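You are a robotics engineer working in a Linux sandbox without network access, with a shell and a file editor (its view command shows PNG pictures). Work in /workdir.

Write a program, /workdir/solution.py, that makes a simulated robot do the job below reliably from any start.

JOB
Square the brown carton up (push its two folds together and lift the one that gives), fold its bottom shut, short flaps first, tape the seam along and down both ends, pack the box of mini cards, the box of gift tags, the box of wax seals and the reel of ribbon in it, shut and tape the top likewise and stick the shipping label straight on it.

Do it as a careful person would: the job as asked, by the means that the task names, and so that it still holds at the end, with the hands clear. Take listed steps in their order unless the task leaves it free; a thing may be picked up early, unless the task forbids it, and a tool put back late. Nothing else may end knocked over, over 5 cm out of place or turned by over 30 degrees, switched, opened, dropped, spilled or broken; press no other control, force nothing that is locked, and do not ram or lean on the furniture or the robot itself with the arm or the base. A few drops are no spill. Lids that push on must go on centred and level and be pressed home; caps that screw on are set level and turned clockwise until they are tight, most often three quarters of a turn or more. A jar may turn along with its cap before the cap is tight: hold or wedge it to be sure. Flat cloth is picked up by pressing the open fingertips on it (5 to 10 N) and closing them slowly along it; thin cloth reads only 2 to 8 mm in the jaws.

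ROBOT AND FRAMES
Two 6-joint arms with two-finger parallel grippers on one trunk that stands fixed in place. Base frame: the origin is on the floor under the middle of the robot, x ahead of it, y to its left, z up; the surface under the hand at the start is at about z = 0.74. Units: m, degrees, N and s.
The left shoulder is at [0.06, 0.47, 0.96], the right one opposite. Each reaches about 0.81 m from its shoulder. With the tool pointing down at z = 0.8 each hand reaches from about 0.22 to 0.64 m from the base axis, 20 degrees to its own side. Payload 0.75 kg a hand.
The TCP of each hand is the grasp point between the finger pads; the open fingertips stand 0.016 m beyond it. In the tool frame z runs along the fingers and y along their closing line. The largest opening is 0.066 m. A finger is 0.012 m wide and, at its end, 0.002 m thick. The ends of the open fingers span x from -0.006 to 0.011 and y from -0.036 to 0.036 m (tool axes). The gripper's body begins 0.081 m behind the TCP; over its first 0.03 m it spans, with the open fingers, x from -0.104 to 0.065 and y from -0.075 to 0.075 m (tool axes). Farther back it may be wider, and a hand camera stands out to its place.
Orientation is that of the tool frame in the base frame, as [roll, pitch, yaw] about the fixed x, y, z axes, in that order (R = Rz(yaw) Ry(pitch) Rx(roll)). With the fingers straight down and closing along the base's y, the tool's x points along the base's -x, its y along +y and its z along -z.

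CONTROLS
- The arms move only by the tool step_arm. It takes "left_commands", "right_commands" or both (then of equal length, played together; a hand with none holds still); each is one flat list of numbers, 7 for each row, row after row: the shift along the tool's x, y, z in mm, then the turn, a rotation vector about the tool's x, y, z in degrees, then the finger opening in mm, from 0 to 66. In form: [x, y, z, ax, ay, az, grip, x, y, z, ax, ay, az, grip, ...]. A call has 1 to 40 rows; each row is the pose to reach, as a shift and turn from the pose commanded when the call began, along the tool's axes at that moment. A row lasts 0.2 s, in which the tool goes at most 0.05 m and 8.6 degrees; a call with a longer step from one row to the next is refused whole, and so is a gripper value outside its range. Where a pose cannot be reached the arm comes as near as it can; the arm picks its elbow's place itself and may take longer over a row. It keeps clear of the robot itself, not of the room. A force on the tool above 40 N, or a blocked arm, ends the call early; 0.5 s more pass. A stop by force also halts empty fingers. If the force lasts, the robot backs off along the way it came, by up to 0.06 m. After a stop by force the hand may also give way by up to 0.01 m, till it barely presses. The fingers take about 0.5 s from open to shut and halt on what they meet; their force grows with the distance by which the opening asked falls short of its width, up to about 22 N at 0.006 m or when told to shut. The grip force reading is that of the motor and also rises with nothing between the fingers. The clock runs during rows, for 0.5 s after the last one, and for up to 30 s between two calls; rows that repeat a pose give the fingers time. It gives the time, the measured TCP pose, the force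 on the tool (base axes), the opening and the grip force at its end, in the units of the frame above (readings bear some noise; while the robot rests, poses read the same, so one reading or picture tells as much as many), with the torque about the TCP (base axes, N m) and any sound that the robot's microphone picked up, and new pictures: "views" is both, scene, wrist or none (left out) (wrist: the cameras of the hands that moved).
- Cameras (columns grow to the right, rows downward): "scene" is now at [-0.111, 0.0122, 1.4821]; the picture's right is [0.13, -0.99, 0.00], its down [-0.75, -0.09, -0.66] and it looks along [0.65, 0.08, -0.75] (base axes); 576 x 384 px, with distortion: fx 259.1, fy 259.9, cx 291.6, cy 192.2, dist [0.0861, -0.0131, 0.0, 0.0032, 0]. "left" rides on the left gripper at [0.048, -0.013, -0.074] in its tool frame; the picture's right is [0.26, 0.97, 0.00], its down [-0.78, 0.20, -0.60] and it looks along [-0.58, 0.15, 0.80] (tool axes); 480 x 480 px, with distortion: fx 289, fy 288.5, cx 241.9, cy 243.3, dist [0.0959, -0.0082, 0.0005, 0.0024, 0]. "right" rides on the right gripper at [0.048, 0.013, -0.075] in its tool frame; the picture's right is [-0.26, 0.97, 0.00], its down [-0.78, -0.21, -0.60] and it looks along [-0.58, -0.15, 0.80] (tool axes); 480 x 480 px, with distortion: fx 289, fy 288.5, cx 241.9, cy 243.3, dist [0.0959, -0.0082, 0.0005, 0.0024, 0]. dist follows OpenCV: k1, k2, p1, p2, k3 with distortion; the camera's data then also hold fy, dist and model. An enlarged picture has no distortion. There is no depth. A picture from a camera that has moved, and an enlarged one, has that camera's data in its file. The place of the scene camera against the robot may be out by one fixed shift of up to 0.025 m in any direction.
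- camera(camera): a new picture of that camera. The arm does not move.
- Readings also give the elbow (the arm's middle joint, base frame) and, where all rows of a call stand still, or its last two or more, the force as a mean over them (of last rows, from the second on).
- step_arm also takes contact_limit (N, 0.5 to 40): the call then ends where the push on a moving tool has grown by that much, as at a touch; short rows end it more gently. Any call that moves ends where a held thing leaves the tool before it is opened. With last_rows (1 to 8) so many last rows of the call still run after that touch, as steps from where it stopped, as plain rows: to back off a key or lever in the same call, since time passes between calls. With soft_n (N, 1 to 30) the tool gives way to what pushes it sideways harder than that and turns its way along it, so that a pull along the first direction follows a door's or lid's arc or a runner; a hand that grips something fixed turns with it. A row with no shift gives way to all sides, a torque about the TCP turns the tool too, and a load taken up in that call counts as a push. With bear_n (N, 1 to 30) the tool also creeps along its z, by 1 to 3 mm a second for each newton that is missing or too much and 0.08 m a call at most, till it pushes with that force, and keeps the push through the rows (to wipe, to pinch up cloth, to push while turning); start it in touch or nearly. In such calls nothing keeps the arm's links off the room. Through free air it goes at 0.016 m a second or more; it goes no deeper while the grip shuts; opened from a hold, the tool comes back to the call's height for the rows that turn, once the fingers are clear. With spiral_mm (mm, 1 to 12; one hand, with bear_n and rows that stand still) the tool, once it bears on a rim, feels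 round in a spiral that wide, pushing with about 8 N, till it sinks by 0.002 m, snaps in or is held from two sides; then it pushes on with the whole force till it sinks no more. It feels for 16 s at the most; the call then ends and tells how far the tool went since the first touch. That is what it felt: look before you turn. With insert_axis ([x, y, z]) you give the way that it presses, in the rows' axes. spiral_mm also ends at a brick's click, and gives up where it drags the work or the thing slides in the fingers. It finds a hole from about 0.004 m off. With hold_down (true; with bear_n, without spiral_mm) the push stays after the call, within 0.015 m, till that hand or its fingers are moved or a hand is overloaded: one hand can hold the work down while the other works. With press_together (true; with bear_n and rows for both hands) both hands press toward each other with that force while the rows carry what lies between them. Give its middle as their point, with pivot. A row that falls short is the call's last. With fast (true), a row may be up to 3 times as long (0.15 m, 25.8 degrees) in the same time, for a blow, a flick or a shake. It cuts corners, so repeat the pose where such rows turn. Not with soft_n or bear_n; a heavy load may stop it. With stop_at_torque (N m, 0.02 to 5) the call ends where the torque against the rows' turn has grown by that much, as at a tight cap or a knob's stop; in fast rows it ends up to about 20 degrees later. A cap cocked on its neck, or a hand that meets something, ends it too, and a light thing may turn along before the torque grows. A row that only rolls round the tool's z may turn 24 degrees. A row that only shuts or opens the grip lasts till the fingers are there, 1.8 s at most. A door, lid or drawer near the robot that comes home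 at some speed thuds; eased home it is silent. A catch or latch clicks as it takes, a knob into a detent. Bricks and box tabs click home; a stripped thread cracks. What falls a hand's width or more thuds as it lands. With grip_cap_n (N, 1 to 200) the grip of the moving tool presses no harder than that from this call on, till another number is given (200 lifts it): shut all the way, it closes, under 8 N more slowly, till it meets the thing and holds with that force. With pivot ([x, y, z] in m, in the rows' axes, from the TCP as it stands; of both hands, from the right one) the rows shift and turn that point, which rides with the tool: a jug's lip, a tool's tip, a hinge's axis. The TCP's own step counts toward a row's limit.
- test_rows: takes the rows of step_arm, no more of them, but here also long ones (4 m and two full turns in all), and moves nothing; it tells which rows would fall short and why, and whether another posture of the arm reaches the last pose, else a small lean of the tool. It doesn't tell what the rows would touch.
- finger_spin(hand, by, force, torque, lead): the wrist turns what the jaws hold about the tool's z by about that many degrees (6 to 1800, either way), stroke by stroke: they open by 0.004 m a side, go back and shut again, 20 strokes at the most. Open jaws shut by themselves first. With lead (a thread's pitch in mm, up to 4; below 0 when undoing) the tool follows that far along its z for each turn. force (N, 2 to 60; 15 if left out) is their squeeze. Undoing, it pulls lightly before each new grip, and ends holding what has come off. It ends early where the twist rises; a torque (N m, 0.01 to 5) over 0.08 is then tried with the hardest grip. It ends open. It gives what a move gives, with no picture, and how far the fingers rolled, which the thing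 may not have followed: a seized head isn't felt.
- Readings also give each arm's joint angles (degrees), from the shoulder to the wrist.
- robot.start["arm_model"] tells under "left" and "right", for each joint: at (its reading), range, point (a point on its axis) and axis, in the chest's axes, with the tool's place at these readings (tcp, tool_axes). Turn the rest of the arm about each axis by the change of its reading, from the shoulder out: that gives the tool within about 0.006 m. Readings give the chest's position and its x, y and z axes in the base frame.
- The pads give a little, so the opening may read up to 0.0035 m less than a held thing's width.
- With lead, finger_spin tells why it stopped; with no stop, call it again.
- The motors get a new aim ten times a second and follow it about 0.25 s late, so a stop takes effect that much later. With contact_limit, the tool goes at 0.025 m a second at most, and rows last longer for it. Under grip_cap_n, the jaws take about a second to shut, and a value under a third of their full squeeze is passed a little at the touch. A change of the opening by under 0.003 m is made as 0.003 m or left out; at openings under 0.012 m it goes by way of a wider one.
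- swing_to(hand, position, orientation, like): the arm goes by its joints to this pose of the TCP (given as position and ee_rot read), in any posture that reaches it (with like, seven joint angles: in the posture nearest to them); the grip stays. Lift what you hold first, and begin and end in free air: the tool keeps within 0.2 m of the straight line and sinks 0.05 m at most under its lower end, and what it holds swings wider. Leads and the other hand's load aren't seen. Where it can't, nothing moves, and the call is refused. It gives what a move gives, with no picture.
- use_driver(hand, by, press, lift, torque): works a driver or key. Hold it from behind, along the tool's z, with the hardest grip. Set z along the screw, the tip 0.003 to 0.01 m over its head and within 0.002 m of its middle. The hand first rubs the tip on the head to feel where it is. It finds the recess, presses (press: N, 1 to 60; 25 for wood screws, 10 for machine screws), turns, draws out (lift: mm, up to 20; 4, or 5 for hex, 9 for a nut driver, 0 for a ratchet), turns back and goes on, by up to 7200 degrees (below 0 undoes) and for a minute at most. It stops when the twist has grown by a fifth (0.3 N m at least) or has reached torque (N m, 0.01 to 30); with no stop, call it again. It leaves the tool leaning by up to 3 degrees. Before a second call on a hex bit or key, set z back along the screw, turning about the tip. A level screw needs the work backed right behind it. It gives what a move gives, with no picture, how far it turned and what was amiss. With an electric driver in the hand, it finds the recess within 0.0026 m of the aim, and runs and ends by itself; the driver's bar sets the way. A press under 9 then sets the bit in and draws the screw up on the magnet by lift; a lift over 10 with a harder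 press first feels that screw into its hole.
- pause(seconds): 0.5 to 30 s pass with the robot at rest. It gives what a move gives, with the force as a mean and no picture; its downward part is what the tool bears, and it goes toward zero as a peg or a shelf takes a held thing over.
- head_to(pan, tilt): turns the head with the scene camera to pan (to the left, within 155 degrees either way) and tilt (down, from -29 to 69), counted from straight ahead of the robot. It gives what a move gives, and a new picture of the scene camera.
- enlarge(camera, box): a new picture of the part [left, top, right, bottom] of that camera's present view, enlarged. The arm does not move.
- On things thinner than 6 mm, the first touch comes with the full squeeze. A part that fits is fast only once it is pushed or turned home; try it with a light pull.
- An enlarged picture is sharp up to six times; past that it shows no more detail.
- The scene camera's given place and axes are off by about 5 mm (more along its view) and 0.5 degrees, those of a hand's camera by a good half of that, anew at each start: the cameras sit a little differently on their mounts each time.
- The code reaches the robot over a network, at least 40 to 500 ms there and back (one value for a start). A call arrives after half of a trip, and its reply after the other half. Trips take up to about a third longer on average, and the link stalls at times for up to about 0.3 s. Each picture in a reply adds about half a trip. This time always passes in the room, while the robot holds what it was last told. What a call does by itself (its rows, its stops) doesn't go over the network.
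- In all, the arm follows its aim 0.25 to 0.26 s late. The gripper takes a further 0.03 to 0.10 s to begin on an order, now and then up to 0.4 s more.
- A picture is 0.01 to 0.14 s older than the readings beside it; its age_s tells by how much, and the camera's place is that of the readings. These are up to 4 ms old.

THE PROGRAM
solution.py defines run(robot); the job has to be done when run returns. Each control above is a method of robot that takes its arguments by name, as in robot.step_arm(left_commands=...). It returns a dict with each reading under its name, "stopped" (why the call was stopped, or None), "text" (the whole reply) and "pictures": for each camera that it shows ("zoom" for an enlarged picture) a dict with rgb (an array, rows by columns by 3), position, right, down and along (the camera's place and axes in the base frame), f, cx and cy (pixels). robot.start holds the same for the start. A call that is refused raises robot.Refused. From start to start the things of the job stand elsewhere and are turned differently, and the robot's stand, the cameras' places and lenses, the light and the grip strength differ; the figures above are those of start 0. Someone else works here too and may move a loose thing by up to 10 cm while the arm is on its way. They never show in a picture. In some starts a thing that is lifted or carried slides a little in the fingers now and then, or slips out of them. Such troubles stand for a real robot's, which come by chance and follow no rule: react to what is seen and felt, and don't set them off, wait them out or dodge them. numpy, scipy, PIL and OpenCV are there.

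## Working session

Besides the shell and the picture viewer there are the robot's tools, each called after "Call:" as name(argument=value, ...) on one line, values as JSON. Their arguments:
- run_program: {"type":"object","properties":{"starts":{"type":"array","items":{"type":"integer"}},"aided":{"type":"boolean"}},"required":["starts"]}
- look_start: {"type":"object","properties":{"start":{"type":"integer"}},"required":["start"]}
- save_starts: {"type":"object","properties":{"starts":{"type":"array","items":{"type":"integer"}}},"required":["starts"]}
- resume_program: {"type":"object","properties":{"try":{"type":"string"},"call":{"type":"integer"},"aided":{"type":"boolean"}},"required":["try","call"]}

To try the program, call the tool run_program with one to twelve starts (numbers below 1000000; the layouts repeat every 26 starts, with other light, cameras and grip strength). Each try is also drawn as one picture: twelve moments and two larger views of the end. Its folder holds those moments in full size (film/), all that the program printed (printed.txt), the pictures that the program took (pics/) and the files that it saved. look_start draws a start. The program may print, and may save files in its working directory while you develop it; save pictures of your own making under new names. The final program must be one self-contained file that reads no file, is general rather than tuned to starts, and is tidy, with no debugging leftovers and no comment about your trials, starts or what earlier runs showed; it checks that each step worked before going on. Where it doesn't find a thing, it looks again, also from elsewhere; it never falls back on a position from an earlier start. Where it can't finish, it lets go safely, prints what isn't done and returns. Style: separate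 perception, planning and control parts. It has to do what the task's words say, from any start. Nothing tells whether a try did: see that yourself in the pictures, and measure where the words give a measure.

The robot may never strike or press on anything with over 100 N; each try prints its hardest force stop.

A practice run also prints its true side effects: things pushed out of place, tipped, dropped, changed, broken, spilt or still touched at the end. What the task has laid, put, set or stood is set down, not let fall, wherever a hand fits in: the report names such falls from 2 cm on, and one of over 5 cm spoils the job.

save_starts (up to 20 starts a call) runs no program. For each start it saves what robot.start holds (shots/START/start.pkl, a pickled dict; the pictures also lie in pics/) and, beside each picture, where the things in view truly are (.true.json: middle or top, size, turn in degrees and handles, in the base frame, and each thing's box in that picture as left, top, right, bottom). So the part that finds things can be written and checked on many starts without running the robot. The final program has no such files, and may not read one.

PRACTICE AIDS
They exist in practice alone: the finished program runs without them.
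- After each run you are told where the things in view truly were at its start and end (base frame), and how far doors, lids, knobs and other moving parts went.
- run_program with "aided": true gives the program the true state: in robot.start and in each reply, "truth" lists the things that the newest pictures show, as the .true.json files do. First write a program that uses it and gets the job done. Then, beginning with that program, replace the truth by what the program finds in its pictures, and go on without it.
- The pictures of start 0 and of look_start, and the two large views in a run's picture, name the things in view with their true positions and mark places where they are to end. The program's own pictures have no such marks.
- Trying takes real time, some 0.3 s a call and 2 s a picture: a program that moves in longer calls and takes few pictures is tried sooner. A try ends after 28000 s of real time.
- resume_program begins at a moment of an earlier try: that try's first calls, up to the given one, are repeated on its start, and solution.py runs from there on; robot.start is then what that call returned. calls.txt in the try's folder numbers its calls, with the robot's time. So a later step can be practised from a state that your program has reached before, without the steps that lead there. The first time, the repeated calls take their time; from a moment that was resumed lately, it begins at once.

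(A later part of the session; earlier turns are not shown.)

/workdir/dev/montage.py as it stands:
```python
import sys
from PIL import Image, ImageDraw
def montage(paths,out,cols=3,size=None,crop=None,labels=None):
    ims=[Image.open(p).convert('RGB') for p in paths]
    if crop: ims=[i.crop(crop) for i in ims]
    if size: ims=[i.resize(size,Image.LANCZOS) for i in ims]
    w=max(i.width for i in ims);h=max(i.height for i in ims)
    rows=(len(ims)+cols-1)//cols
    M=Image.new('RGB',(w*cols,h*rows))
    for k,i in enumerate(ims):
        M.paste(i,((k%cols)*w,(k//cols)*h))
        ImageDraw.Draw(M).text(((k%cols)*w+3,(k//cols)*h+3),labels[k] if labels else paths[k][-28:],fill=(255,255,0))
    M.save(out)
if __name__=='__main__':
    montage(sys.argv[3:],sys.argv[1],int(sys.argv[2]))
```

```bash
cd /workdir; ls -R runs/003_start0; cut -c1-600 runs/003_start0/printed.txt | head -90; cat runs/003_start0/calls.txt
```

```text
runs/003_start0:
calls.txt
film
film.png
pics
printed.txt
solution.py

runs/003_start0/film:
00_0s.png
01_0s.png
02_0s.png
03_5s.png
04_5s.png
05_5s.png
06_5s.png
07_5s.png
08_5s.png
09_8s.png
10_8s.png
11_8s.png

runs/003_start0/pics:
000_left.json
000_left.png
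000_right.json
000_right.png
000_scene.json
000_scene.png
003_scene.json
003_scene.png
004_zoom.json
004_zoom.png
005_zoom.json
005_zoom.png
006_zoom.json
006_zoom.png
007_zoom.json
007_zoom.png
008_right.json
008_right.png
009_left.json
009_left.png
dict_keys(['stopped', 'text', 't', 'left_position', 'left_ee_rot', 'left_force', 'left_ft_torque', 'left_grip_width', 'left_gripper_force', 'left_joint angles', 'left_elbow', 'right_position', 'right_ee_rot', 'right_force', 'right_ft_torque', 'right_grip_width', 'right_gripper_force', 'right_joint angles', 'right_elbow', 'chest position', 'chest axes', 'head pan, tilt', 'truth', 'pictures', 'arm_model'])
[{"name": "brown carton", "centre": [0.319, -0.035, 0.741], "size": [0.2, 0.1, 0.003], "yaw": -62.0, "tilt": 0, "foot_top_z": [0.74, 0.743]}, {"name": "box of mini cards", "centre": [0.415, 0.158, 0.757], "size": [0.095, 0.056, 0.034], "yaw": 94.0, "tilt": 0, "foot_top_z": [0.74, 0.774]}, {"name": "brown carton inside", "top": [0.279, -0.056, 0.813], "size": [0.188, 0.128], "yaw": -62.0}, {"name": "box of gift tags", "centre": [0.316, 0.251, 0.754], "size": [0.085, 0.046, 0.028], "yaw": 62.0, "tilt": 0, "foot_top_z": [0.74, 0.768]}, {"name": "box of wax seals", "centre": [0.575, 0.158, 0.755],
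t: 1.9
left_position: [0.3037, 0.4186, 1.095]
left_ee_rot: [179.7, -0.9, -179.9]
left_force: [10.2, -3.2, 4.7]
left_ft_torque: [-0.01, -0.31, 0.04]
left_grip_width: 0.0659
left_gripper_force: 0.0
left_joint angles: [12.0, -19.8, 0.0, 103.6, -0.1, 97.2, 12.0]
left_elbow: [0.015, 0.4792, 1.2621]
right_position: [0.3335, -0.1173, 1.0398]
right_ee_rot: [-179.5, -0.6, -179.9]
right_force: [2.8, 3.1, 3.0]
right_ft_torque: [-0.24, 0.13, -0.01]
right_grip_width: 0.0659
right_gripper_force: 0.1
right_joint angles: [52.1, 18.0, 0.0, 69.7, 0.2, 93.2, 52.0]
right_elbow: [0.152, -0.352, 1.227]
chest position: [-0.0, -0.0, 0.9601]
chest axes: [[1.0, 0.0001, 0.0], [-0.0001, 1.0, 0.0], [0.0, 0.0, 1.0]]
head pan, tilt: [7.2, 48.9]
t: 3.6
left_position: [0.3032, 0.4189, 1.0945]
left_ee_rot: [179.7, -1.1, -179.9]
left_force: [9.2, -3.4, 3.9]
left_ft_torque: [-0.01, -0.19, 0.01]
left_grip_width: 0.0659
left_gripper_force: 0.1
left_joint angles: [11.9, -19.8, 0.0, 103.7, 0.0, 97.3, 12.0]
left_elbow: [0.015, 0.4792, 1.2621]
right_position: [0.3048, -0.3976, 1.095]
right_ee_rot: [-179.9, -0.9, -180.0]
right_force: [11.0, 4.3, 5.4]
right_ft_torque: [0.03, -0.46, -0.05]
right_grip_width: 0.0659
right_gripper_force: 0.1
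right_joint angles: [16.3, -18.7, 0.0, 102.7, 0.1, 97.0, 16.3]
right_elbow: [0.022, -0.481, 1.263]
chest position: [-0.0, -0.0, 0.9601]
chest axes: [[1.0, -0.0001, 0.0], [0.0001, 1.0, 0.0], [0.0, 0.0, 1.0]]
head pan, tilt: [7.2, 48.9]
dict_keys(['stopped', 'text', 't', 'left_position', 'left_ee_rot', 'left_force', 'left_ft_torque', 'left_grip_width', 'left_gripper_force', 'left_joint angles', 'left_elbow', 'right_position', 'right_ee_rot', 'right_force', 'right_ft_torque', 'right_grip_width', 'right_gripper_force', 'right_joint angles', 'right_elbow', 'chest position', 'chest axes', 'head pan, tilt', 'truth', 'pictures'])
t: 5.0
left_position: [0.3029, 0.4191, 1.0944]
left_ee_rot: [179.7, -1.1, -179.9]
left_force: [8.6, -2.6, 3.6]
left_ft_torque: [0.07, -0.24, 0.03]
left_grip_width: 0.0659
left_gripper_force: 0.0
left_joint angles: [11.9, -19.9, 0.0, 103.8, 0.0, 97.3, 12.0]
left_elbow: [0.015, 0.4792, 1.2621]
right_position: [0.3036, -0.3984, 1.0946]
right_ee_rot: [-179.8, -1.0, -180.0]
right_force: [11.0, 4.6, 5.8]
right_ft_torque: [0.16, -0.26, -0.02]
right_grip_width: 0.0659
right_gripper_force: 0.1
right_joint angles: [16.2, -18.9, 0.0, 102.9, 0.1, 97.0, 16.2]
right_elbow: [0.0209, -0.4809, 1.263]
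chest position: [-0.0, -0.0, 0.9601]
chest axes: [[1.0, 0.0, 0.0], [0.0, 1.0, 0.0], [0.0, 0.0, 1.0]]
head pan, tilt: [0.1, 39.9]
[{"name": "brown carton", "centre": [0.319, -0.035, 0.741], "size": [0.2, 0.1, 0.003], "yaw": -62.0, "tilt": 0, "foot_top_z": [0.74, 0.743]}, {"name": "box of mini cards", "centre": [0.415, 0.158, 0.757], "size": [0.095, 0.056, 0.034], "yaw": 94.0, "tilt": 0, "foot_top_z": [0.74, 0.774]}, {"name": "brown carton inside", "top": [0.279, -0.056, 0.813], "size": [0.188, 0.128], "yaw": -62.0}, {"name": "box of gift tags", "centre": [0.316, 0.251, 0.754], "size": [0.085, 0.046, 0.028], "yaw": 62.0, "tilt": 0, "foot_top_z": [0.74, 0.768]}, {"name": "box of wax seals", "centre": [0.575, 0.158, 0.755],
291.8837072297519 167.41036318802242
3.23 times; it has an f, cx and cy of its own {'position': array([-1.0000e-01,  1.0000e-04,  1.4981e+00]), 'right': array([ 0.001, -1.   ,  0.   ]), 'down': array([-6.420e-01, -7.000e-04, -7.667e-01]), 'along': array([ 0.7667,  0.0008, -0.642 ]), 'f': 837.4, 'cx': 290.4, 'cy': 271.9, 'age_s': 0.041, 'rgb': (384, 576, 3)}
[{"name": "brown carton", "centre": [0.319, -0.035, 0.741], "size": [0.2, 0.1, 0.003], "yaw": -62.0, "tilt": 0, "foot_top_z": [0.74, 0.743]}, {"name": "box of mini cards", "centre": [0.415, 0.158, 0.757], "size": [0.095, 0.056, 0.034], "yaw": 94.0, "tilt": 0, "foot_top_z": [0.74, 0.774]}, {"name": "brown carton inside", "top": [0.279, -0.056, 0.813], "size": [0.188, 0.128], "yaw": -62.0}, {"name": "box of gift tags", "centre": [0.316, 0.251, 0.754], "size": [0.085, 0.046, 0.028], "yaw": 62.0, "tilt": 0, "foot_top_z": [0.74, 0.768]}, {"name": "box of wax seals", "centre": [0.575, 0.158, 0.755],
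1 1.9 s swing_to
2 3.6 s swing_to
3 5.0 s head_to
4 5.4 s enlarge
5 5.9 s enlarge
6 6.3 s enlarge
7 6.8 s enlarge
8 7.3 s camera
9 7.7 s camera
```

View /workdir/runs/003_start0/film.png

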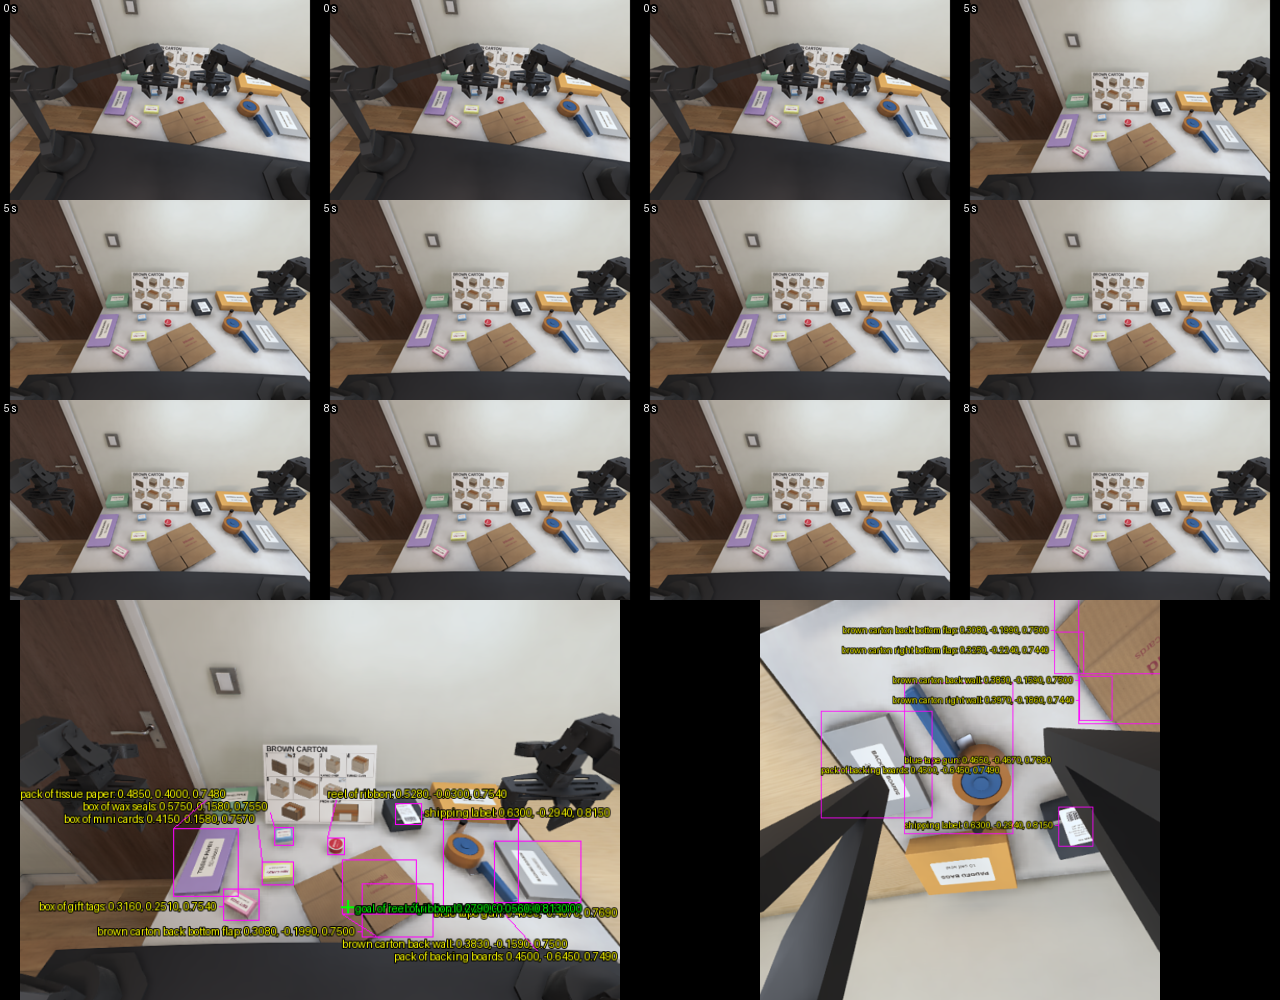

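```bash
cd /workdir; python3 -c "
import sys; sys.path.insert(0,'dev')
from montage import *
montage([f'runs/003_start0/pics/00{i}_zoom.png' for i in range(4,8)],'out/m.png',2,size=(960,640))
"
```

```text
(no output)
```

View /workdir/out/m.png

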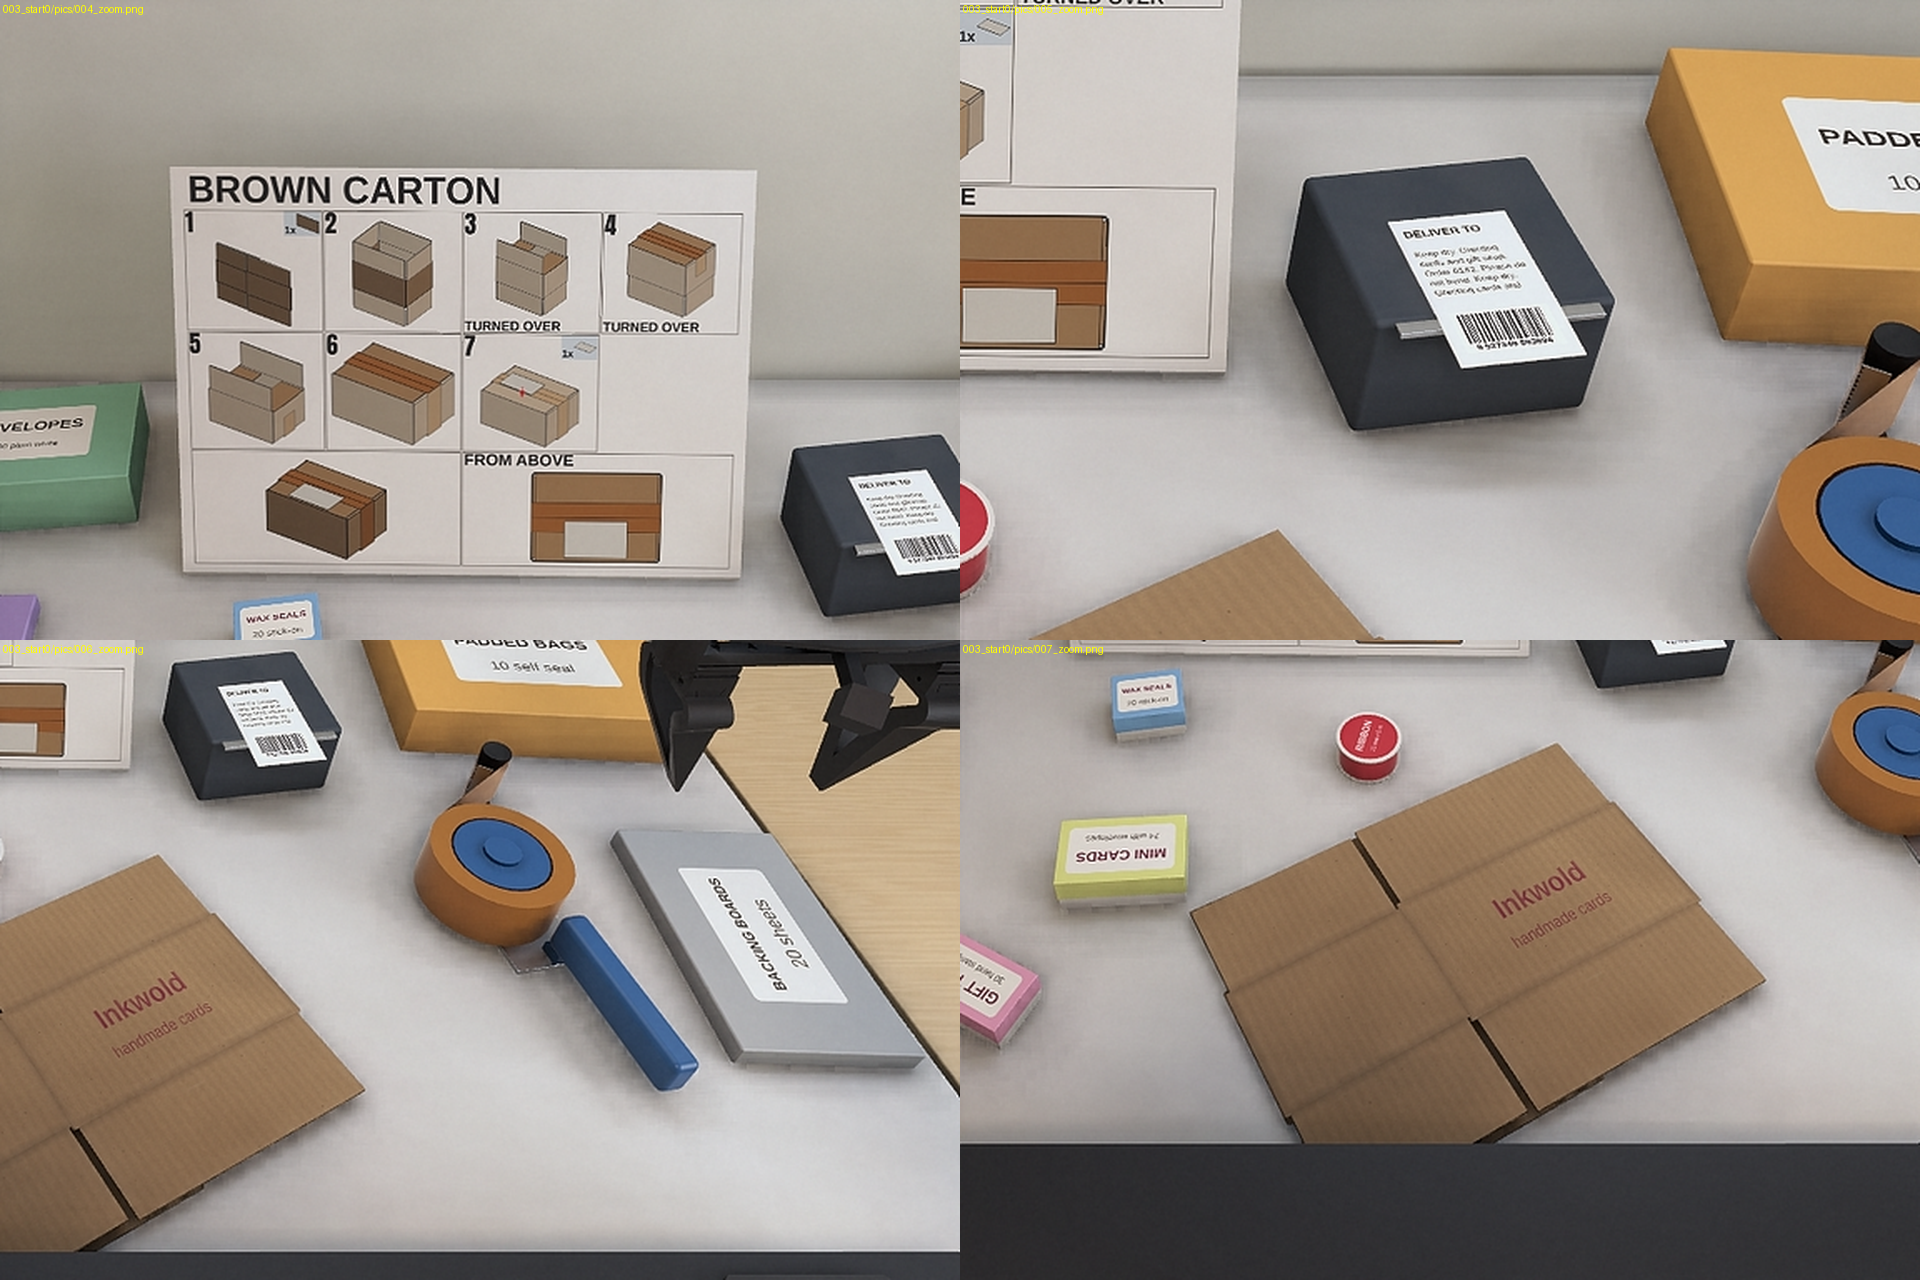

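```bash
cd /workdir; python3 - <<'E'
import json,glob,pickle
import numpy as np
for s in range(26):
    T={}
    for c in ('scene','left','right'):
        for t in json.load(open(f'/workdir/shots/{s}/pics/000_{c}.true.json'))['things']: T[t['name']]=t
    d=pickle.load(open(f'shots/{s}/start.pkl','rb'))
    def f(n):
        t=T.get(n)
        if not t: return '      -         '
        c=t.get('centre',t.get('top'))
        return '%5.2f %5.2f %4d'%(c[0],c[1],t['yaw'])
    ci=T['brown carton inside']; a=np.radians(ci['yaw']); mid=np.array(ci['top'][:2])+0.045*np.array([-np.sin(a),np.cos(a)])+0.07*np.array([np.cos(a),np.sin(a)])
    print('%2d'%s,'mid %5.2f %5.2f %4d'%(*mid,ci['yaw']),'|',' | '.join(f(n) for n in ('box of mini cards','box of gift tags','box of wax seals','reel of ribbon','shipping label','blue tape gun','pack of tissue paper')), d['pictures']['scene']['f'], d['pictures']['left']['f'])
    for n in T:
        if 'carton' not in n and n not in ('box of mini cards','box of gift tags','box of wax seals','reel of ribbon','shipping label','blue tape gun','pack of tissue paper','label feeder'): print('      ',T[n])
E
python3 -c "
import sys; sys.path.insert(0,'dev')
from montage import *
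montage([f'shots/{i}/pics/000_scene.png' for i in range(12,26)],'out/m.png',4,size=(480,320))
"
```

```text
 0 mid  0.35 -0.10  -62 |  0.41  0.16   94 |  0.32  0.25   62 |  0.57  0.16  -81 |  0.53 -0.03  -16 |  0.63 -0.29  -82 |       -          |       -          259.1 289.0
 1 mid  0.38 -0.24  -99 |  0.33  0.11 -104 |  0.49  0.18   73 |  0.54  0.06   40 |  0.39  0.00   98 |  0.75 -0.33  -80 |  0.43 -0.50    9 |       -          267.1 289.0
 2 mid  0.45 -0.08  -78 |  0.51  0.18   76 |  0.63  0.07   83 |  0.33  0.33  154 |  0.56  0.31   -2 |  0.73 -0.28  -64 |  0.47 -0.33   13 |       -          265.2 289.0
 3 mid  0.42 -0.12  -58 |  0.63 -0.11  -97 |  0.32  0.13  -93 |  0.46  0.20  -14 |  0.51  0.11    3 |  0.69 -0.35 -103 |       -          |  0.54  0.35    2 215.3 289.0
 4 mid  0.38 -0.13  -78 |  0.35  0.12 -110 |  0.53  0.01 -109 |  0.41  0.26  -23 |  0.47  0.15   36 |  0.60 -0.26  -87 |       -          |       -          232.7 289.0
 5 mid  0.36 -0.13  -94 |  0.39  0.14   -2 |  0.35  0.26  112 |  0.59  0.01   -1 |  0.57  0.22   12 |  0.64 -0.35  -68 |  0.41 -0.40    1 |       -          274.9 289.0
 6 mid  0.36  0.04  100 |  0.58  0.30  -97 |  0.34  0.31  127 |  0.47  0.27 -109 |  0.55  0.15    1 |  0.50 -0.27  -79 |       -          |       -          224.9 289.0
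 7 mid  0.38 -0.06  -72 |  0.38  0.35  -80 |  0.46  0.29  -86 |  0.59  0.32  143 |  0.38  0.21  164 |  0.67 -0.21  -83 |  0.41 -0.32    2 |       -          287.5 289.0
 8 mid  0.44 -0.12  -90 |  0.47  0.12 -113 |  0.34  0.24 -122 |  0.50  0.23  -17 |  0.61  0.20  108 |  0.65 -0.32  -90 |       -          |  0.54  0.40    2 227.6 289.0
 9 mid  0.48 -0.06  -80 |  0.38  0.23  -88 |  0.47  0.34 -128 |  0.37  0.42   40 |  0.66  0.20   37 |  0.69 -0.20  -83 |       -          |  0.58  0.50    2 226.0 289.0
10 mid  0.47 -0.01 -105 |  0.47  0.26  179 |  0.47  0.36  -52 |  0.59  0.34   84 |  0.59  0.23   47 |  0.67 -0.17  -84 |  0.56 -0.32    7 |       -          281.9 289.0
11 mid  0.37 -0.13 -128 |  0.32  0.15  -89 |  0.54  0.13  100 |  0.57  0.28  147 |  0.43  0.20  -24 |  0.65 -0.31  -95 |  0.41 -0.46   -2 |       -          231.8 289.0
12 mid  0.47 -0.06 -106 |  0.31  0.30 -149 |  0.43  0.29  -95 |  0.47  0.18    6 |  0.62  0.25   29 |  0.65 -0.27  -90 |       -          |  0.54  0.45    2 215.5 289.0
13 mid  0.43 -0.09  -92 |  0.50  0.30 -173 |  0.42  0.12  -11 |  0.58  0.22  156 |  0.42  0.21  -16 |  0.69 -0.29  -90 |       -          |  0.54  0.45    2 278.9 289.0
14 mid  0.42 -0.12  -72 |  0.47  0.14  -96 |  0.39  0.32 -178 |  0.53  0.25  -17 |  0.65  0.18  -68 |  0.72 -0.29  -80 |       -          |  0.58  0.40    2 279.6 289.0
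15 mid  0.42  0.01 -119 |  0.40  0.29   -4 |  0.36  0.40  -88 |  0.51  0.26  136 |  0.61  0.20  155 |  0.70 -0.16  -86 |       -          |  0.54  0.50    2 278.3 289.0
16 mid  0.44 -0.07  -90 |  0.30  0.24  -88 |  0.34  0.38 -103 |  0.61  0.23 -131 |  0.49  0.28  -41 |  0.65 -0.27  -90 |  0.47 -0.42   10 |       -          271.6 289.0
17 mid  0.42 -0.14  -81 |  0.33  0.15  -33 |  0.44  0.11  -84 |  0.60  0.27 -174 |  0.31  0.30  -80 |  0.74 -0.28  -72 |  0.45 -0.42   -8 |       -          218.0 289.0
18 mid  0.38 -0.08  -80 |  0.44  0.19    2 |  0.32  0.21  162 |  0.45  0.32 -107 |  0.56  0.15  114 |  0.63 -0.24  -74 |       -          |  0.54  0.45    2 285.4 289.0
19 mid  0.45 -0.17  -98 |  0.41  0.14 -112 |  0.32  0.32  -54 |  0.62  0.21  -16 |  0.52  0.18  124 |  0.75 -0.34 -112 |       -          |  0.54  0.35    2 210.2 289.0
20 mid  0.38 -0.09 -103 |  0.40  0.22  -89 |  0.34  0.32    3 |  0.49  0.31 -117 |  0.55  0.17 -145 |  0.71 -0.27  -77 |  0.47 -0.35   27 |       -          284.4 289.0
21 mid  0.52 -0.19  -74 |  0.60  0.24    9 |  0.38  0.28    2 |  0.51  0.11 -168 |  0.38  0.13  120 |  0.74 -0.29  -98 |       -          |       -          258.1 289.0
22 mid  0.41  0.03 -116 |  0.59  0.36  -78 |  0.34  0.41  163 |  0.34  0.29  140 |  0.48  0.27  150 |  0.61 -0.11  -88 |       -          |  0.48  0.55    2 258.9 289.0
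23 mid  0.38  0.01  174 |  0.32  0.28 -104 |  0.54  0.29  -87 |  0.46  0.23   78 |  0.37  0.38   98 |  0.60 -0.22  -90 |       -          |  0.48  0.50    2 261.2 289.0
24 mid  0.42 -0.19 -121 |  0.38  0.09   27 |  0.39  0.20  -13 |  0.56  0.18 -176 |  0.57  0.08 -109 |  0.76 -0.34  -90 |  0.44 -0.48   10 |       -          268.5 289.0
25 mid  0.40 -0.07  -69 |  0.37  0.23   90 |  0.60  0.24  -33 |  0.47  0.21 -157 |  0.55  0.07 -123 |  0.63 -0.24  -90 |       -          |  0.54  0.45    2 225.7 289.0
```

View /workdir/out/m.png

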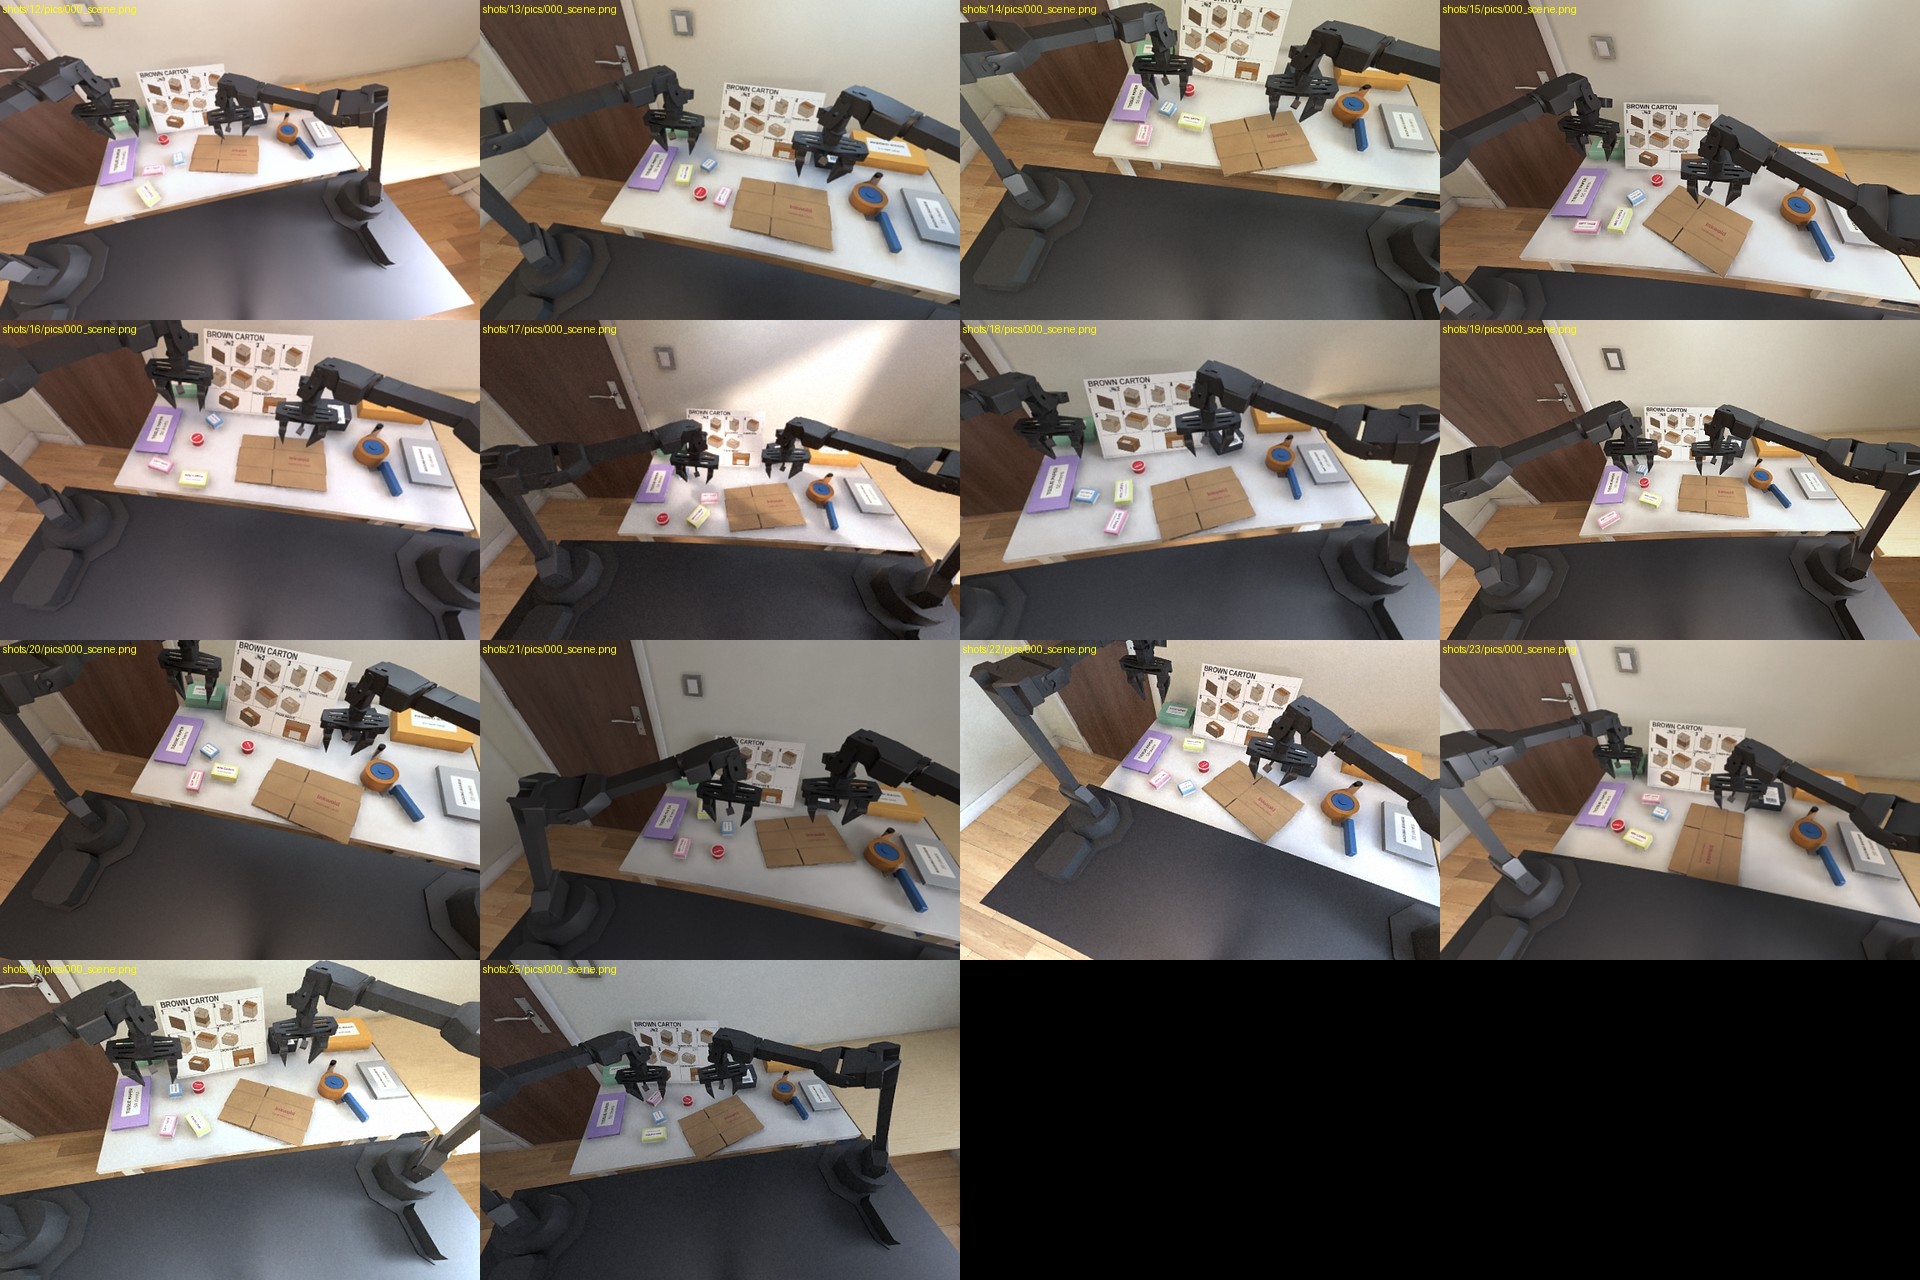

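```bash
cd /workdir; cat > dev/base.py <<'E'
import numpy as np
import cv2
from scipy.spatial.transform import Rotation, Slerp

X, Y, Z = np.eye(3)


def vec(*a):
    return np.array(a, float)


def unit(v):
    v = np.asarray(v, float)
    return v / np.linalg.norm(v)


def rot(axis, degrees):
    return Rotation.from_rotvec(unit(axis) * np.radians(degrees)).as_matrix()


def rotvec(R):
    return np.degrees(Rotation.from_matrix(R).as_rotvec())


def from_rotvec(v):
    return Rotation.from_rotvec(np.radians(v)).as_matrix()


def wrap(a, period=360.0):
    return (a + period / 2) % period - period / 2


def heading(degrees):
    a = np.radians(degrees)
    return vec(np.cos(a), np.sin(a), 0)


def bearing(v):
    return np.degrees(np.arctan2(v[1], v[0]))


def tool_axes(z, x=None, y=None):
    """Tool orientation with the fingers along z and x (or y) as near as can be to the given way."""
    z = unit(z)
    if x is not None:
        y = unit(np.cross(z, x))
    else:
        y = unit(y - z * (np.asarray(y) @ z))
    return np.column_stack([np.cross(y, z), y, z])


class Pose:
    def __init__(self, p, R=None):
        self.p = np.array(p, float)
        self.R = np.eye(3) if R is None else np.array(R, float)

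    def __matmul__(self, other):
        if isinstance(other, Pose):
            return Pose(self.p + self.R @ other.p, self.R @ other.R)
        return self.p + np.asarray(other, float) @ self.R.T

    def inv(self):
        return Pose(-self.R.T @ self.p, self.R.T)

    def shifted(self, d):
        return Pose(self.p + d, self.R)

    def turned(self, axis, degrees, about=None):
        R = rot(axis, degrees)
        about = self.p if about is None else about
        return Pose(about + R @ (self.p - about), R @ self.R)

    def toward(self, other, s):
        return Pose(self.p + s * (other.p - self.p), self.R @ from_rotvec(s * rotvec(self.R.T @ other.R)))

    def __repr__(self):
        return 'P(%s z%s x%s)' % (np.round(self.p, 4), np.round(self.R[:, 2], 3), np.round(self.R[:, 0], 3))


SHOULDER = {'left': vec(0.06, 0.47, 0.9601), 'right': vec(0.06, -0.47, 0.9601)}
SIGN = {'left': -1.0, 'right': 1.0}
UPPER, UPPER_BEND, FORE, HAND = 0.3059, 11.3, 0.30, 0.1997
LIMITS = np.array([[-175, 175], [-104, 70], [2, 178], [-175, 175], [-105, 126], [-175, 175]], float)


def chain(side, q):
    """Frames along the arm for joint angles q (the six that move): elbow, wrist and tool."""
    s = SIGN[side]
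    R1 = rot(Z, s * q[0])
    elbow = SHOULDER[side] + R1 @ rot(Y, q[1] + UPPER_BEND) @ (UPPER * Z)
    R3 = R1 @ rot(Y, q[1] + q[2])
    wrist = elbow + R3 @ (FORE * Z)
    R6 = R3 @ rot(Z, s * q[3]) @ rot(Y, q[4]) @ rot(Z, s * q[5])
    return elbow, wrist, Pose(wrist + HAND * R6[:, 2], R6)


def solve(side, pose, flip=False):
    """Joint angles for a tool pose, or None when the wrist is out of reach."""
    s = SIGN[side]
    w = pose.p - HAND * pose.R[:, 2] - SHOULDER[side]
    r, d = np.hypot(w[0], w[1]), np.linalg.norm(w)
    if not abs(UPPER - FORE) < d < UPPER + FORE:
        return None
    lean = np.degrees(np.arctan2(r, w[2]) - np.arccos((UPPER ** 2 + d * d - FORE ** 2) / (2 * UPPER * d)))
    bend = 180 - np.degrees(np.arccos((UPPER ** 2 + FORE ** 2 - d * d) / (2 * UPPER * FORE)))
    q0, q1, q2 = s * bearing(w), lean - UPPER_BEND, bend + UPPER_BEND
    M = (rot(Z, s * q0) @ rot(Y, q1 + q2)).T @ pose.R
    q4 = np.degrees(np.arccos(np.clip(M[2, 2], -1, 1)))
    q3, q5 = np.degrees(np.arctan2(M[1, 2], M[0, 2])), np.degrees(np.arctan2(M[2, 1], -M[2, 0]))
    if flip:
        q3, q4, q5 = wrap(q3 + 180), -q4, wrap(q5 + 180)
    return vec(q0, q1, q2, s * q3, q4, s * q5)
E
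python3 - <<'E'
import sys,pickle; sys.path.insert(0,'dev')
from base import *
for s in range(4):
    d=pickle.load(open(f'shots/{s}/start.pkl','rb'))
    for side in ('left','right'):
        m=d['arm_model'][side]; q=np.delete(m['at'],2)
        e,w,T=chain(side,q)
        print(side,np.round(T.p-m['tcp']-vec(0,0,.9601),4),np.round(rotvec(T.R.T@np.array(m['tool_axes']).T),2),np.round(solve(side,T)-q,3), np.round(chain(side,q+vec(0,0,0,1,0,0))[2].p-T.p,4), np.round(np.cross(m['axis'][4],np.array(m['tcp'])-m['point'][4])*np.pi/180,4))
E
```

```text
left [ 0.0002 -0.0003 -0.0002] [ 0.   -0.05 -0.04] [ 0. -0.  0.  0.  0. -0.] [-0.003  -0.0017  0.    ] [-0.003  -0.0017  0.    ]
right [ 0.0002  0.0003 -0.0001] [-0.   -0.04  0.05] [ 0. -0.  0. -0. -0. -0.] [-0.0027  0.0021  0.    ] [-0.0027  0.0021  0.    ]
left [ 0.     -0.0003 -0.0001] [-0.01 -0.05 -0.05] [ 0. -0. -0. -0.  0.  0.] [-0.003  -0.0016  0.    ] [-0.003  -0.0016  0.    ]
right [ 0.0003  0.0002 -0.    ] [ 0.   -0.05  0.04] [ 0. -0. -0.  0.  0.  0.] [-0.0023  0.0027  0.    ] [-0.0023  0.0027 -0.    ]
left [ 0.0002 -0.0003 -0.    ] [-0.   -0.05 -0.05] [ 0. -0.  0. -0.  0.  0.] [-0.0022 -0.0027  0.    ] [-0.0023 -0.0027 -0.    ]
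right [ 0.0001  0.0003 -0.0001] [ 0.01 -0.04  0.05] [ 0.  0. -0.  0.  0. -0.] [-0.0024  0.0025  0.    ] [-0.0024  0.0025 -0.    ]
left [ 0.0001 -0.0003 -0.0001] [-0.   -0.05 -0.05] [ 0.  0. -0.  0.  0. -0.] [-0.0028 -0.0021  0.    ] [-0.0028 -0.0021  0.    ]
right [ 0.0003  0.0003 -0.    ] [ 0.01 -0.04  0.04] [ 0. -0.  0.  0.  0.  0.] [-0.0023  0.0027  0.    ] [-0.0023  0.0027 -0.    ]
```

```bash
cd /workdir; cat > dev/motion.py <<'E'
class Rig:
    """The robot, with the commanded pose of each hand kept in the base frame."""

    def __init__(self, robot):
        self.robot = robot
        self.last = robot.start
        self.cmd = {s: self.read(s) for s in SHOULDER}
        self.grip = {s: 1000 * self.last[s + '_grip_width'] for s in SHOULDER}

    def read(self, side):
        R = Rotation.from_euler('xyz', self.last[side + '_ee_rot'], degrees=True).as_matrix()
        return Pose(self.last[side + '_position'], R)

    def joints(self, side):
        return np.delete(np.array(self.last[side + '_joint angles'], float), 2)

    def force(self, side):
        return np.array(self.last[side + '_force'], float)

    def width(self, side):
        return self.last[side + '_grip_width']

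    def call(self, name, **args):
        reply = getattr(self.robot, name)(**args)
        if 'left_position' in reply:
            self.last = reply
        return reply

    def swing(self, side, pose, like=None):
        args = dict(hand=side, position=[float(v) for v in pose.p],
                    orientation=[float(v) for v in Rotation.from_matrix(pose.R).as_euler('xyz', degrees=True)])
        if like is not None:
            args['like'] = [float(v) for v in np.insert(like, 2, 0.0)]
        reply = self.call('swing_to', **args)
        self.cmd[side] = pose
        return reply

    def play(self, tracks, **options):
        """Sends rows: tracks maps a side to a list of (pose, opening), one for each row."""
        n = len(next(iter(tracks.values())))
        reply = None
        for i in range(0, n, 40):
            args = {}
            for side, track in tracks.items():
                back, rows = self.cmd[side].inv(), []
                for pose, grip in track[i:i + 40]:
                    d = back @ pose
                    rows += [*(1000 * d.p), *rotvec(d.R), float(np.clip(grip, 0, 66))]
                args[side + '_commands'] = [round(float(v), 3) for v in rows]
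            reply = self.call('step_arm', **args, **options)
            for side, track in tracks.items():
                self.cmd[side], self.grip[side] = track[i:i + 40][-1]
            if reply['stopped']:
                for side in tracks:
                    self.cmd[side] = self.read(side)
                break
        return reply

    def go(self, left=None, right=None, speed=0.15, spin=35.0, grip=None, rest=0, **options):
        """Moves one or both hands through way points, which are reached together."""
        ways = {s: (w if isinstance(w, list) else [w]) for s, w in (('left', left), ('right', right)) if w is not None}
        grips = {s: (grip.get(s) if isinstance(grip, dict) else grip) for s in ways}
        grips = {s: self.grip[s] if g is None else g for s, g in grips.items()}
        legs = max(len(w) for w in ways.values())
        ways = {s: [self.cmd[s]] + w + [w[-1]] * (legs - len(w)) for s, w in ways.items()}
        cost = [max(max(np.linalg.norm(w[i + 1].p - w[i].p) / (0.2 * speed),
                        np.linalg.norm(rotvec(w[i].R.T @ w[i + 1].R)) / (0.2 * spin), 1e-3) for w in ways.values())
                for i in range(legs)]
        if min(cost) > 0.999 or legs == 1:
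            stops = np.concatenate([i + np.arange(1, np.ceil(c) + 1) / np.ceil(c) for i, c in enumerate(cost)])
        else:
            total = np.concatenate([[0], np.cumsum(cost)])
            stops = np.interp(np.linspace(0, total[-1], int(np.ceil(total[-1])) + 1)[1:], total, np.arange(legs + 1))
        stops = list(stops) + [legs] * rest
        tracks = {}
        for s, w in ways.items():
            at = [min(int(t), legs - 1) for t in stops]
            tracks[s] = [(w[i].toward(w[i + 1], t - i), grips[s]) for i, t in zip(at, stops)]
        return self.play(tracks, **options)

    def jaws(self, side, opening, **options):
        return self.play({side: [(self.cmd[side], opening)] * 2}, **options)
E
cat > dev/camera.py <<'E'
class View:
    """A picture with its camera."""

    def __init__(self, picture):
        self.rgb = np.asarray(picture['rgb'])
        axes = np.column_stack([picture['right'], picture['down'], picture['along']])
        self.pose = Pose(picture['position'], Rotation.from_matrix(axes).as_matrix())
        self.K = np.array([[picture['f'], 0, picture['cx']], [0, picture.get('fy', picture['f']), picture['cy']], [0, 0, 1]])
        self.dist = np.array(picture.get('dist', np.zeros(5)), float)

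    def project(self, points):
        P = self.pose.inv() @ np.asarray(points, float)
        depth = np.maximum(P[..., 2], 1e-4)
        x, y = P[..., 0] / depth, P[..., 1] / depth
        k1, k2, p1, p2, k3 = self.dist
        r2 = np.minimum(x * x + y * y, 4.0)
        gain = 1 + r2 * (k1 + r2 * (k2 + r2 * k3))
        u = x * gain + 2 * p1 * x * y + p2 * (r2 + 2 * x * x)
        v = y * gain + p1 * (r2 + 2 * y * y) + 2 * p2 * x * y
        return np.stack([self.K[0, 0] * u + self.K[0, 2], self.K[1, 1] * v + self.K[1, 2]], -1)

    def rays(self, pixels):
        px = np.asarray(pixels, float)
        xy = cv2.undistortPoints(px.reshape(-1, 1, 2), self.K, self.dist).reshape(-1, 2)
        d = np.column_stack([xy, np.ones(len(xy))]) @ self.pose.R.T
        return (d / np.linalg.norm(d, axis=1, keepdims=True)).reshape(px.shape[:-1] + (3,))

    def on_plane(self, pixels, point, normal=Z):
        d = self.rays(pixels)
        return self.pose.p + d * (((point - self.pose.p) @ normal) / (d @ normal))[..., None]

    def at_height(self, pixels, z):
        return self.on_plane(pixels, z * Z)
E
cat > dev/dbg.py <<'E'
import os, json, pickle
def truth_of(reply):
    return {t['name']: t for t in (reply.get('truth') or [])}
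def f3(v): return np.round(np.asarray(v,float),4).tolist()
class DRig(Rig):
    """Rig with logging, and with its state saved at each call so that tries can be resumed."""
    def __init__(self, robot, resume=None):
        super().__init__(robot)
        self.n=0; self.truth=truth_of(robot.start); self.mem={}; self.verbose=True
        if resume:
            run,call=resume
            st=pickle.load(open(f'/workdir/runs/{run}/state.pkl','rb'))[call]
            self.cmd={s:Pose(*st['cmd'][s]) for s in st['cmd']}; self.grip=st['grip']; self.n=call; self.mem=st['mem']
            self.truth={**st['truth'],**self.truth}
        self.states={}
        if resume: self.states={k:v for k,v in pickle.load(open(f'/workdir/runs/{run}/state.pkl','rb')).items() if k<=call}
    def snap(self):
        self.states[self.n]=pickle.loads(pickle.dumps(dict(cmd={s:(p.p,p.R) for s,p in self.cmd.items()},grip=dict(self.grip),truth=self.truth,mem=self.mem)))
    def dump(self):
        self.snap(); pickle.dump(self.states,open('state.pkl','wb'))
    def call(self,name,**a):
        self.snap()
        r=super().call(name,**a); self.n+=1
        self.truth.update(truth_of(r))
        extra=[l for l in r['text'].split('\n') if not l.startswith(('left_','right_','chest','head pan','t:'))]
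        if (extra and name!='enlarge') or r.get('stopped'): print(f'  #{self.n} {name} stopped={r.get("stopped")} {extra}')
        return r
    def show(self,tag='',sides=('left','right')):
        for s in sides:
            m=self.read(s); c=self.cmd[s]
            print(f'#{self.n} t={self.last["t"]} {tag} {s[0]} p={f3(m.p)} err={np.round(1000*(m.p-c.p),1).tolist()} rerr={np.round(rotvec(m.R@c.R.T),1).tolist()} F={self.last[s+"_force"]} w={self.width(s)} gf={self.last[s+"_gripper_force"]} q={self.joints(s).round().astype(int).tolist()}')
    def zoom(self,P,size,camera='scene'):
        if getattr(self,'scene',None) is None: self.scene=View(self.call('camera',camera='scene')['pictures']['scene'])
        v=self.scene
        c=v.project(P); h=size/np.linalg.norm(P-v.pose.p)*v.K[0,0]/2
        r=self.call('enlarge',camera='scene',box=[int(c[0]-1.5*h),int(c[1]-h),int(c[0]+1.5*h),int(c[1]+h)])
        return View(r['pictures']['zoom'])
    def head(self,pan,tilt):
        self.scene=View(self.call('head_to',pan=pan,tilt=tilt)['pictures']['scene']); return self.scene
    def cam(self,c): return View(self.call('camera',camera=c)['pictures'][c])
    def parts(self,tag=''):
        T=truth_of(self.last_truth) if hasattr(self,'last_truth') else self.truth
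        c=T.get('brown carton',{})
        print(tag,'carton',c.get('centre'),c.get('yaw'),c.get('tilt'),{k[13:]:t['now'] for k,t in T.items() if 'now' in t})
def pm(side,p,pitch=90,az=None,roll=0):
    """pose with the fingers pitched down by pitch toward azimuth az (default: away from the shoulder); roll 0 has the hand camera underneath"""
    p=np.array(p,float)
    if az is None: az=bearing(p-SHOULDER[side])
    return Pose(p,rot(Z,az)@rot(Y,90+pitch)@rot(Z,roll))
E
cat > dev/mk.sh <<'E'
#!/bin/bash
# usage: mk.sh experiment.py
cd /workdir; cat dev/base.py dev/motion.py dev/camera.py dev/dbg.py "$@" > solution.py; python3 -m py_compile solution.py
E
chmod +x dev/mk.sh; mkdir -p exp; cat > exp/e1.py <<'E'
def run(robot):
    g=DRig(robot); print(os.getcwd())
    try:
        g.swing('left',pm('left',[0.30,0.42,1.05],90,0)); g.show()
        G=vec(0.47,-0.467,0.77)
        for az,pitch,d in ((0,90,vec(-0.05,0,0.14)),(0,90,vec(0.03,0,0.12)),(0,60,vec(0.0,0.1,0.12)),(-40,50,vec(0.02,0.16,0.08))):
            P=pm('right',G+d,pitch,az)
            P=pm('right',G+d,pitch,az,0) if pitch==90 else pm('right',G+d,pitch,az,180)
            print(solve('right',P))
            try: g.swing('right',P)
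            except robot.Refused as e: print(e); continue
            g.show('gun',['right'])
            g.cam('right')
        g.swing('right',pm('right',[0.30,-0.2,1.1],90,0))
        g.head(-38,42)
        g.zoom(vec(0.54,-0.44,0.77),0.16); g.zoom(vec(0.41,-0.49,0.77),0.16)
        g.head(0,40)
        # gripper views
        g.swing('right',pm('right',[0.30,-0.05,1.0],0,90,0)); g.show('h',['right'])
        g.zoom(vec(0.3,-0.14,1.0),0.25)
        g.go(right=pm('right',[0.30,-0.05,1.0],0,90,90)); g.show('h',['right'])
        g.zoom(vec(0.3,-0.14,1.0),0.25)
        g.go(right=pm('right',[0.30,-0.05,1.0],0,90,135),grip=0); g.show('h',['right'])
        g.zoom(vec(0.3,-0.14,1.0),0.25)
        g.go(right=pm('right',[0.30,-0.05,1.0],0,90,45)); g.show('h',['right'])
        g.zoom(vec(0.3,-0.14,1.0),0.25)
        g.cam('right')
    finally: g.dump()
E
dev/mk.sh exp/e1.py
```

```text
(no output)
```

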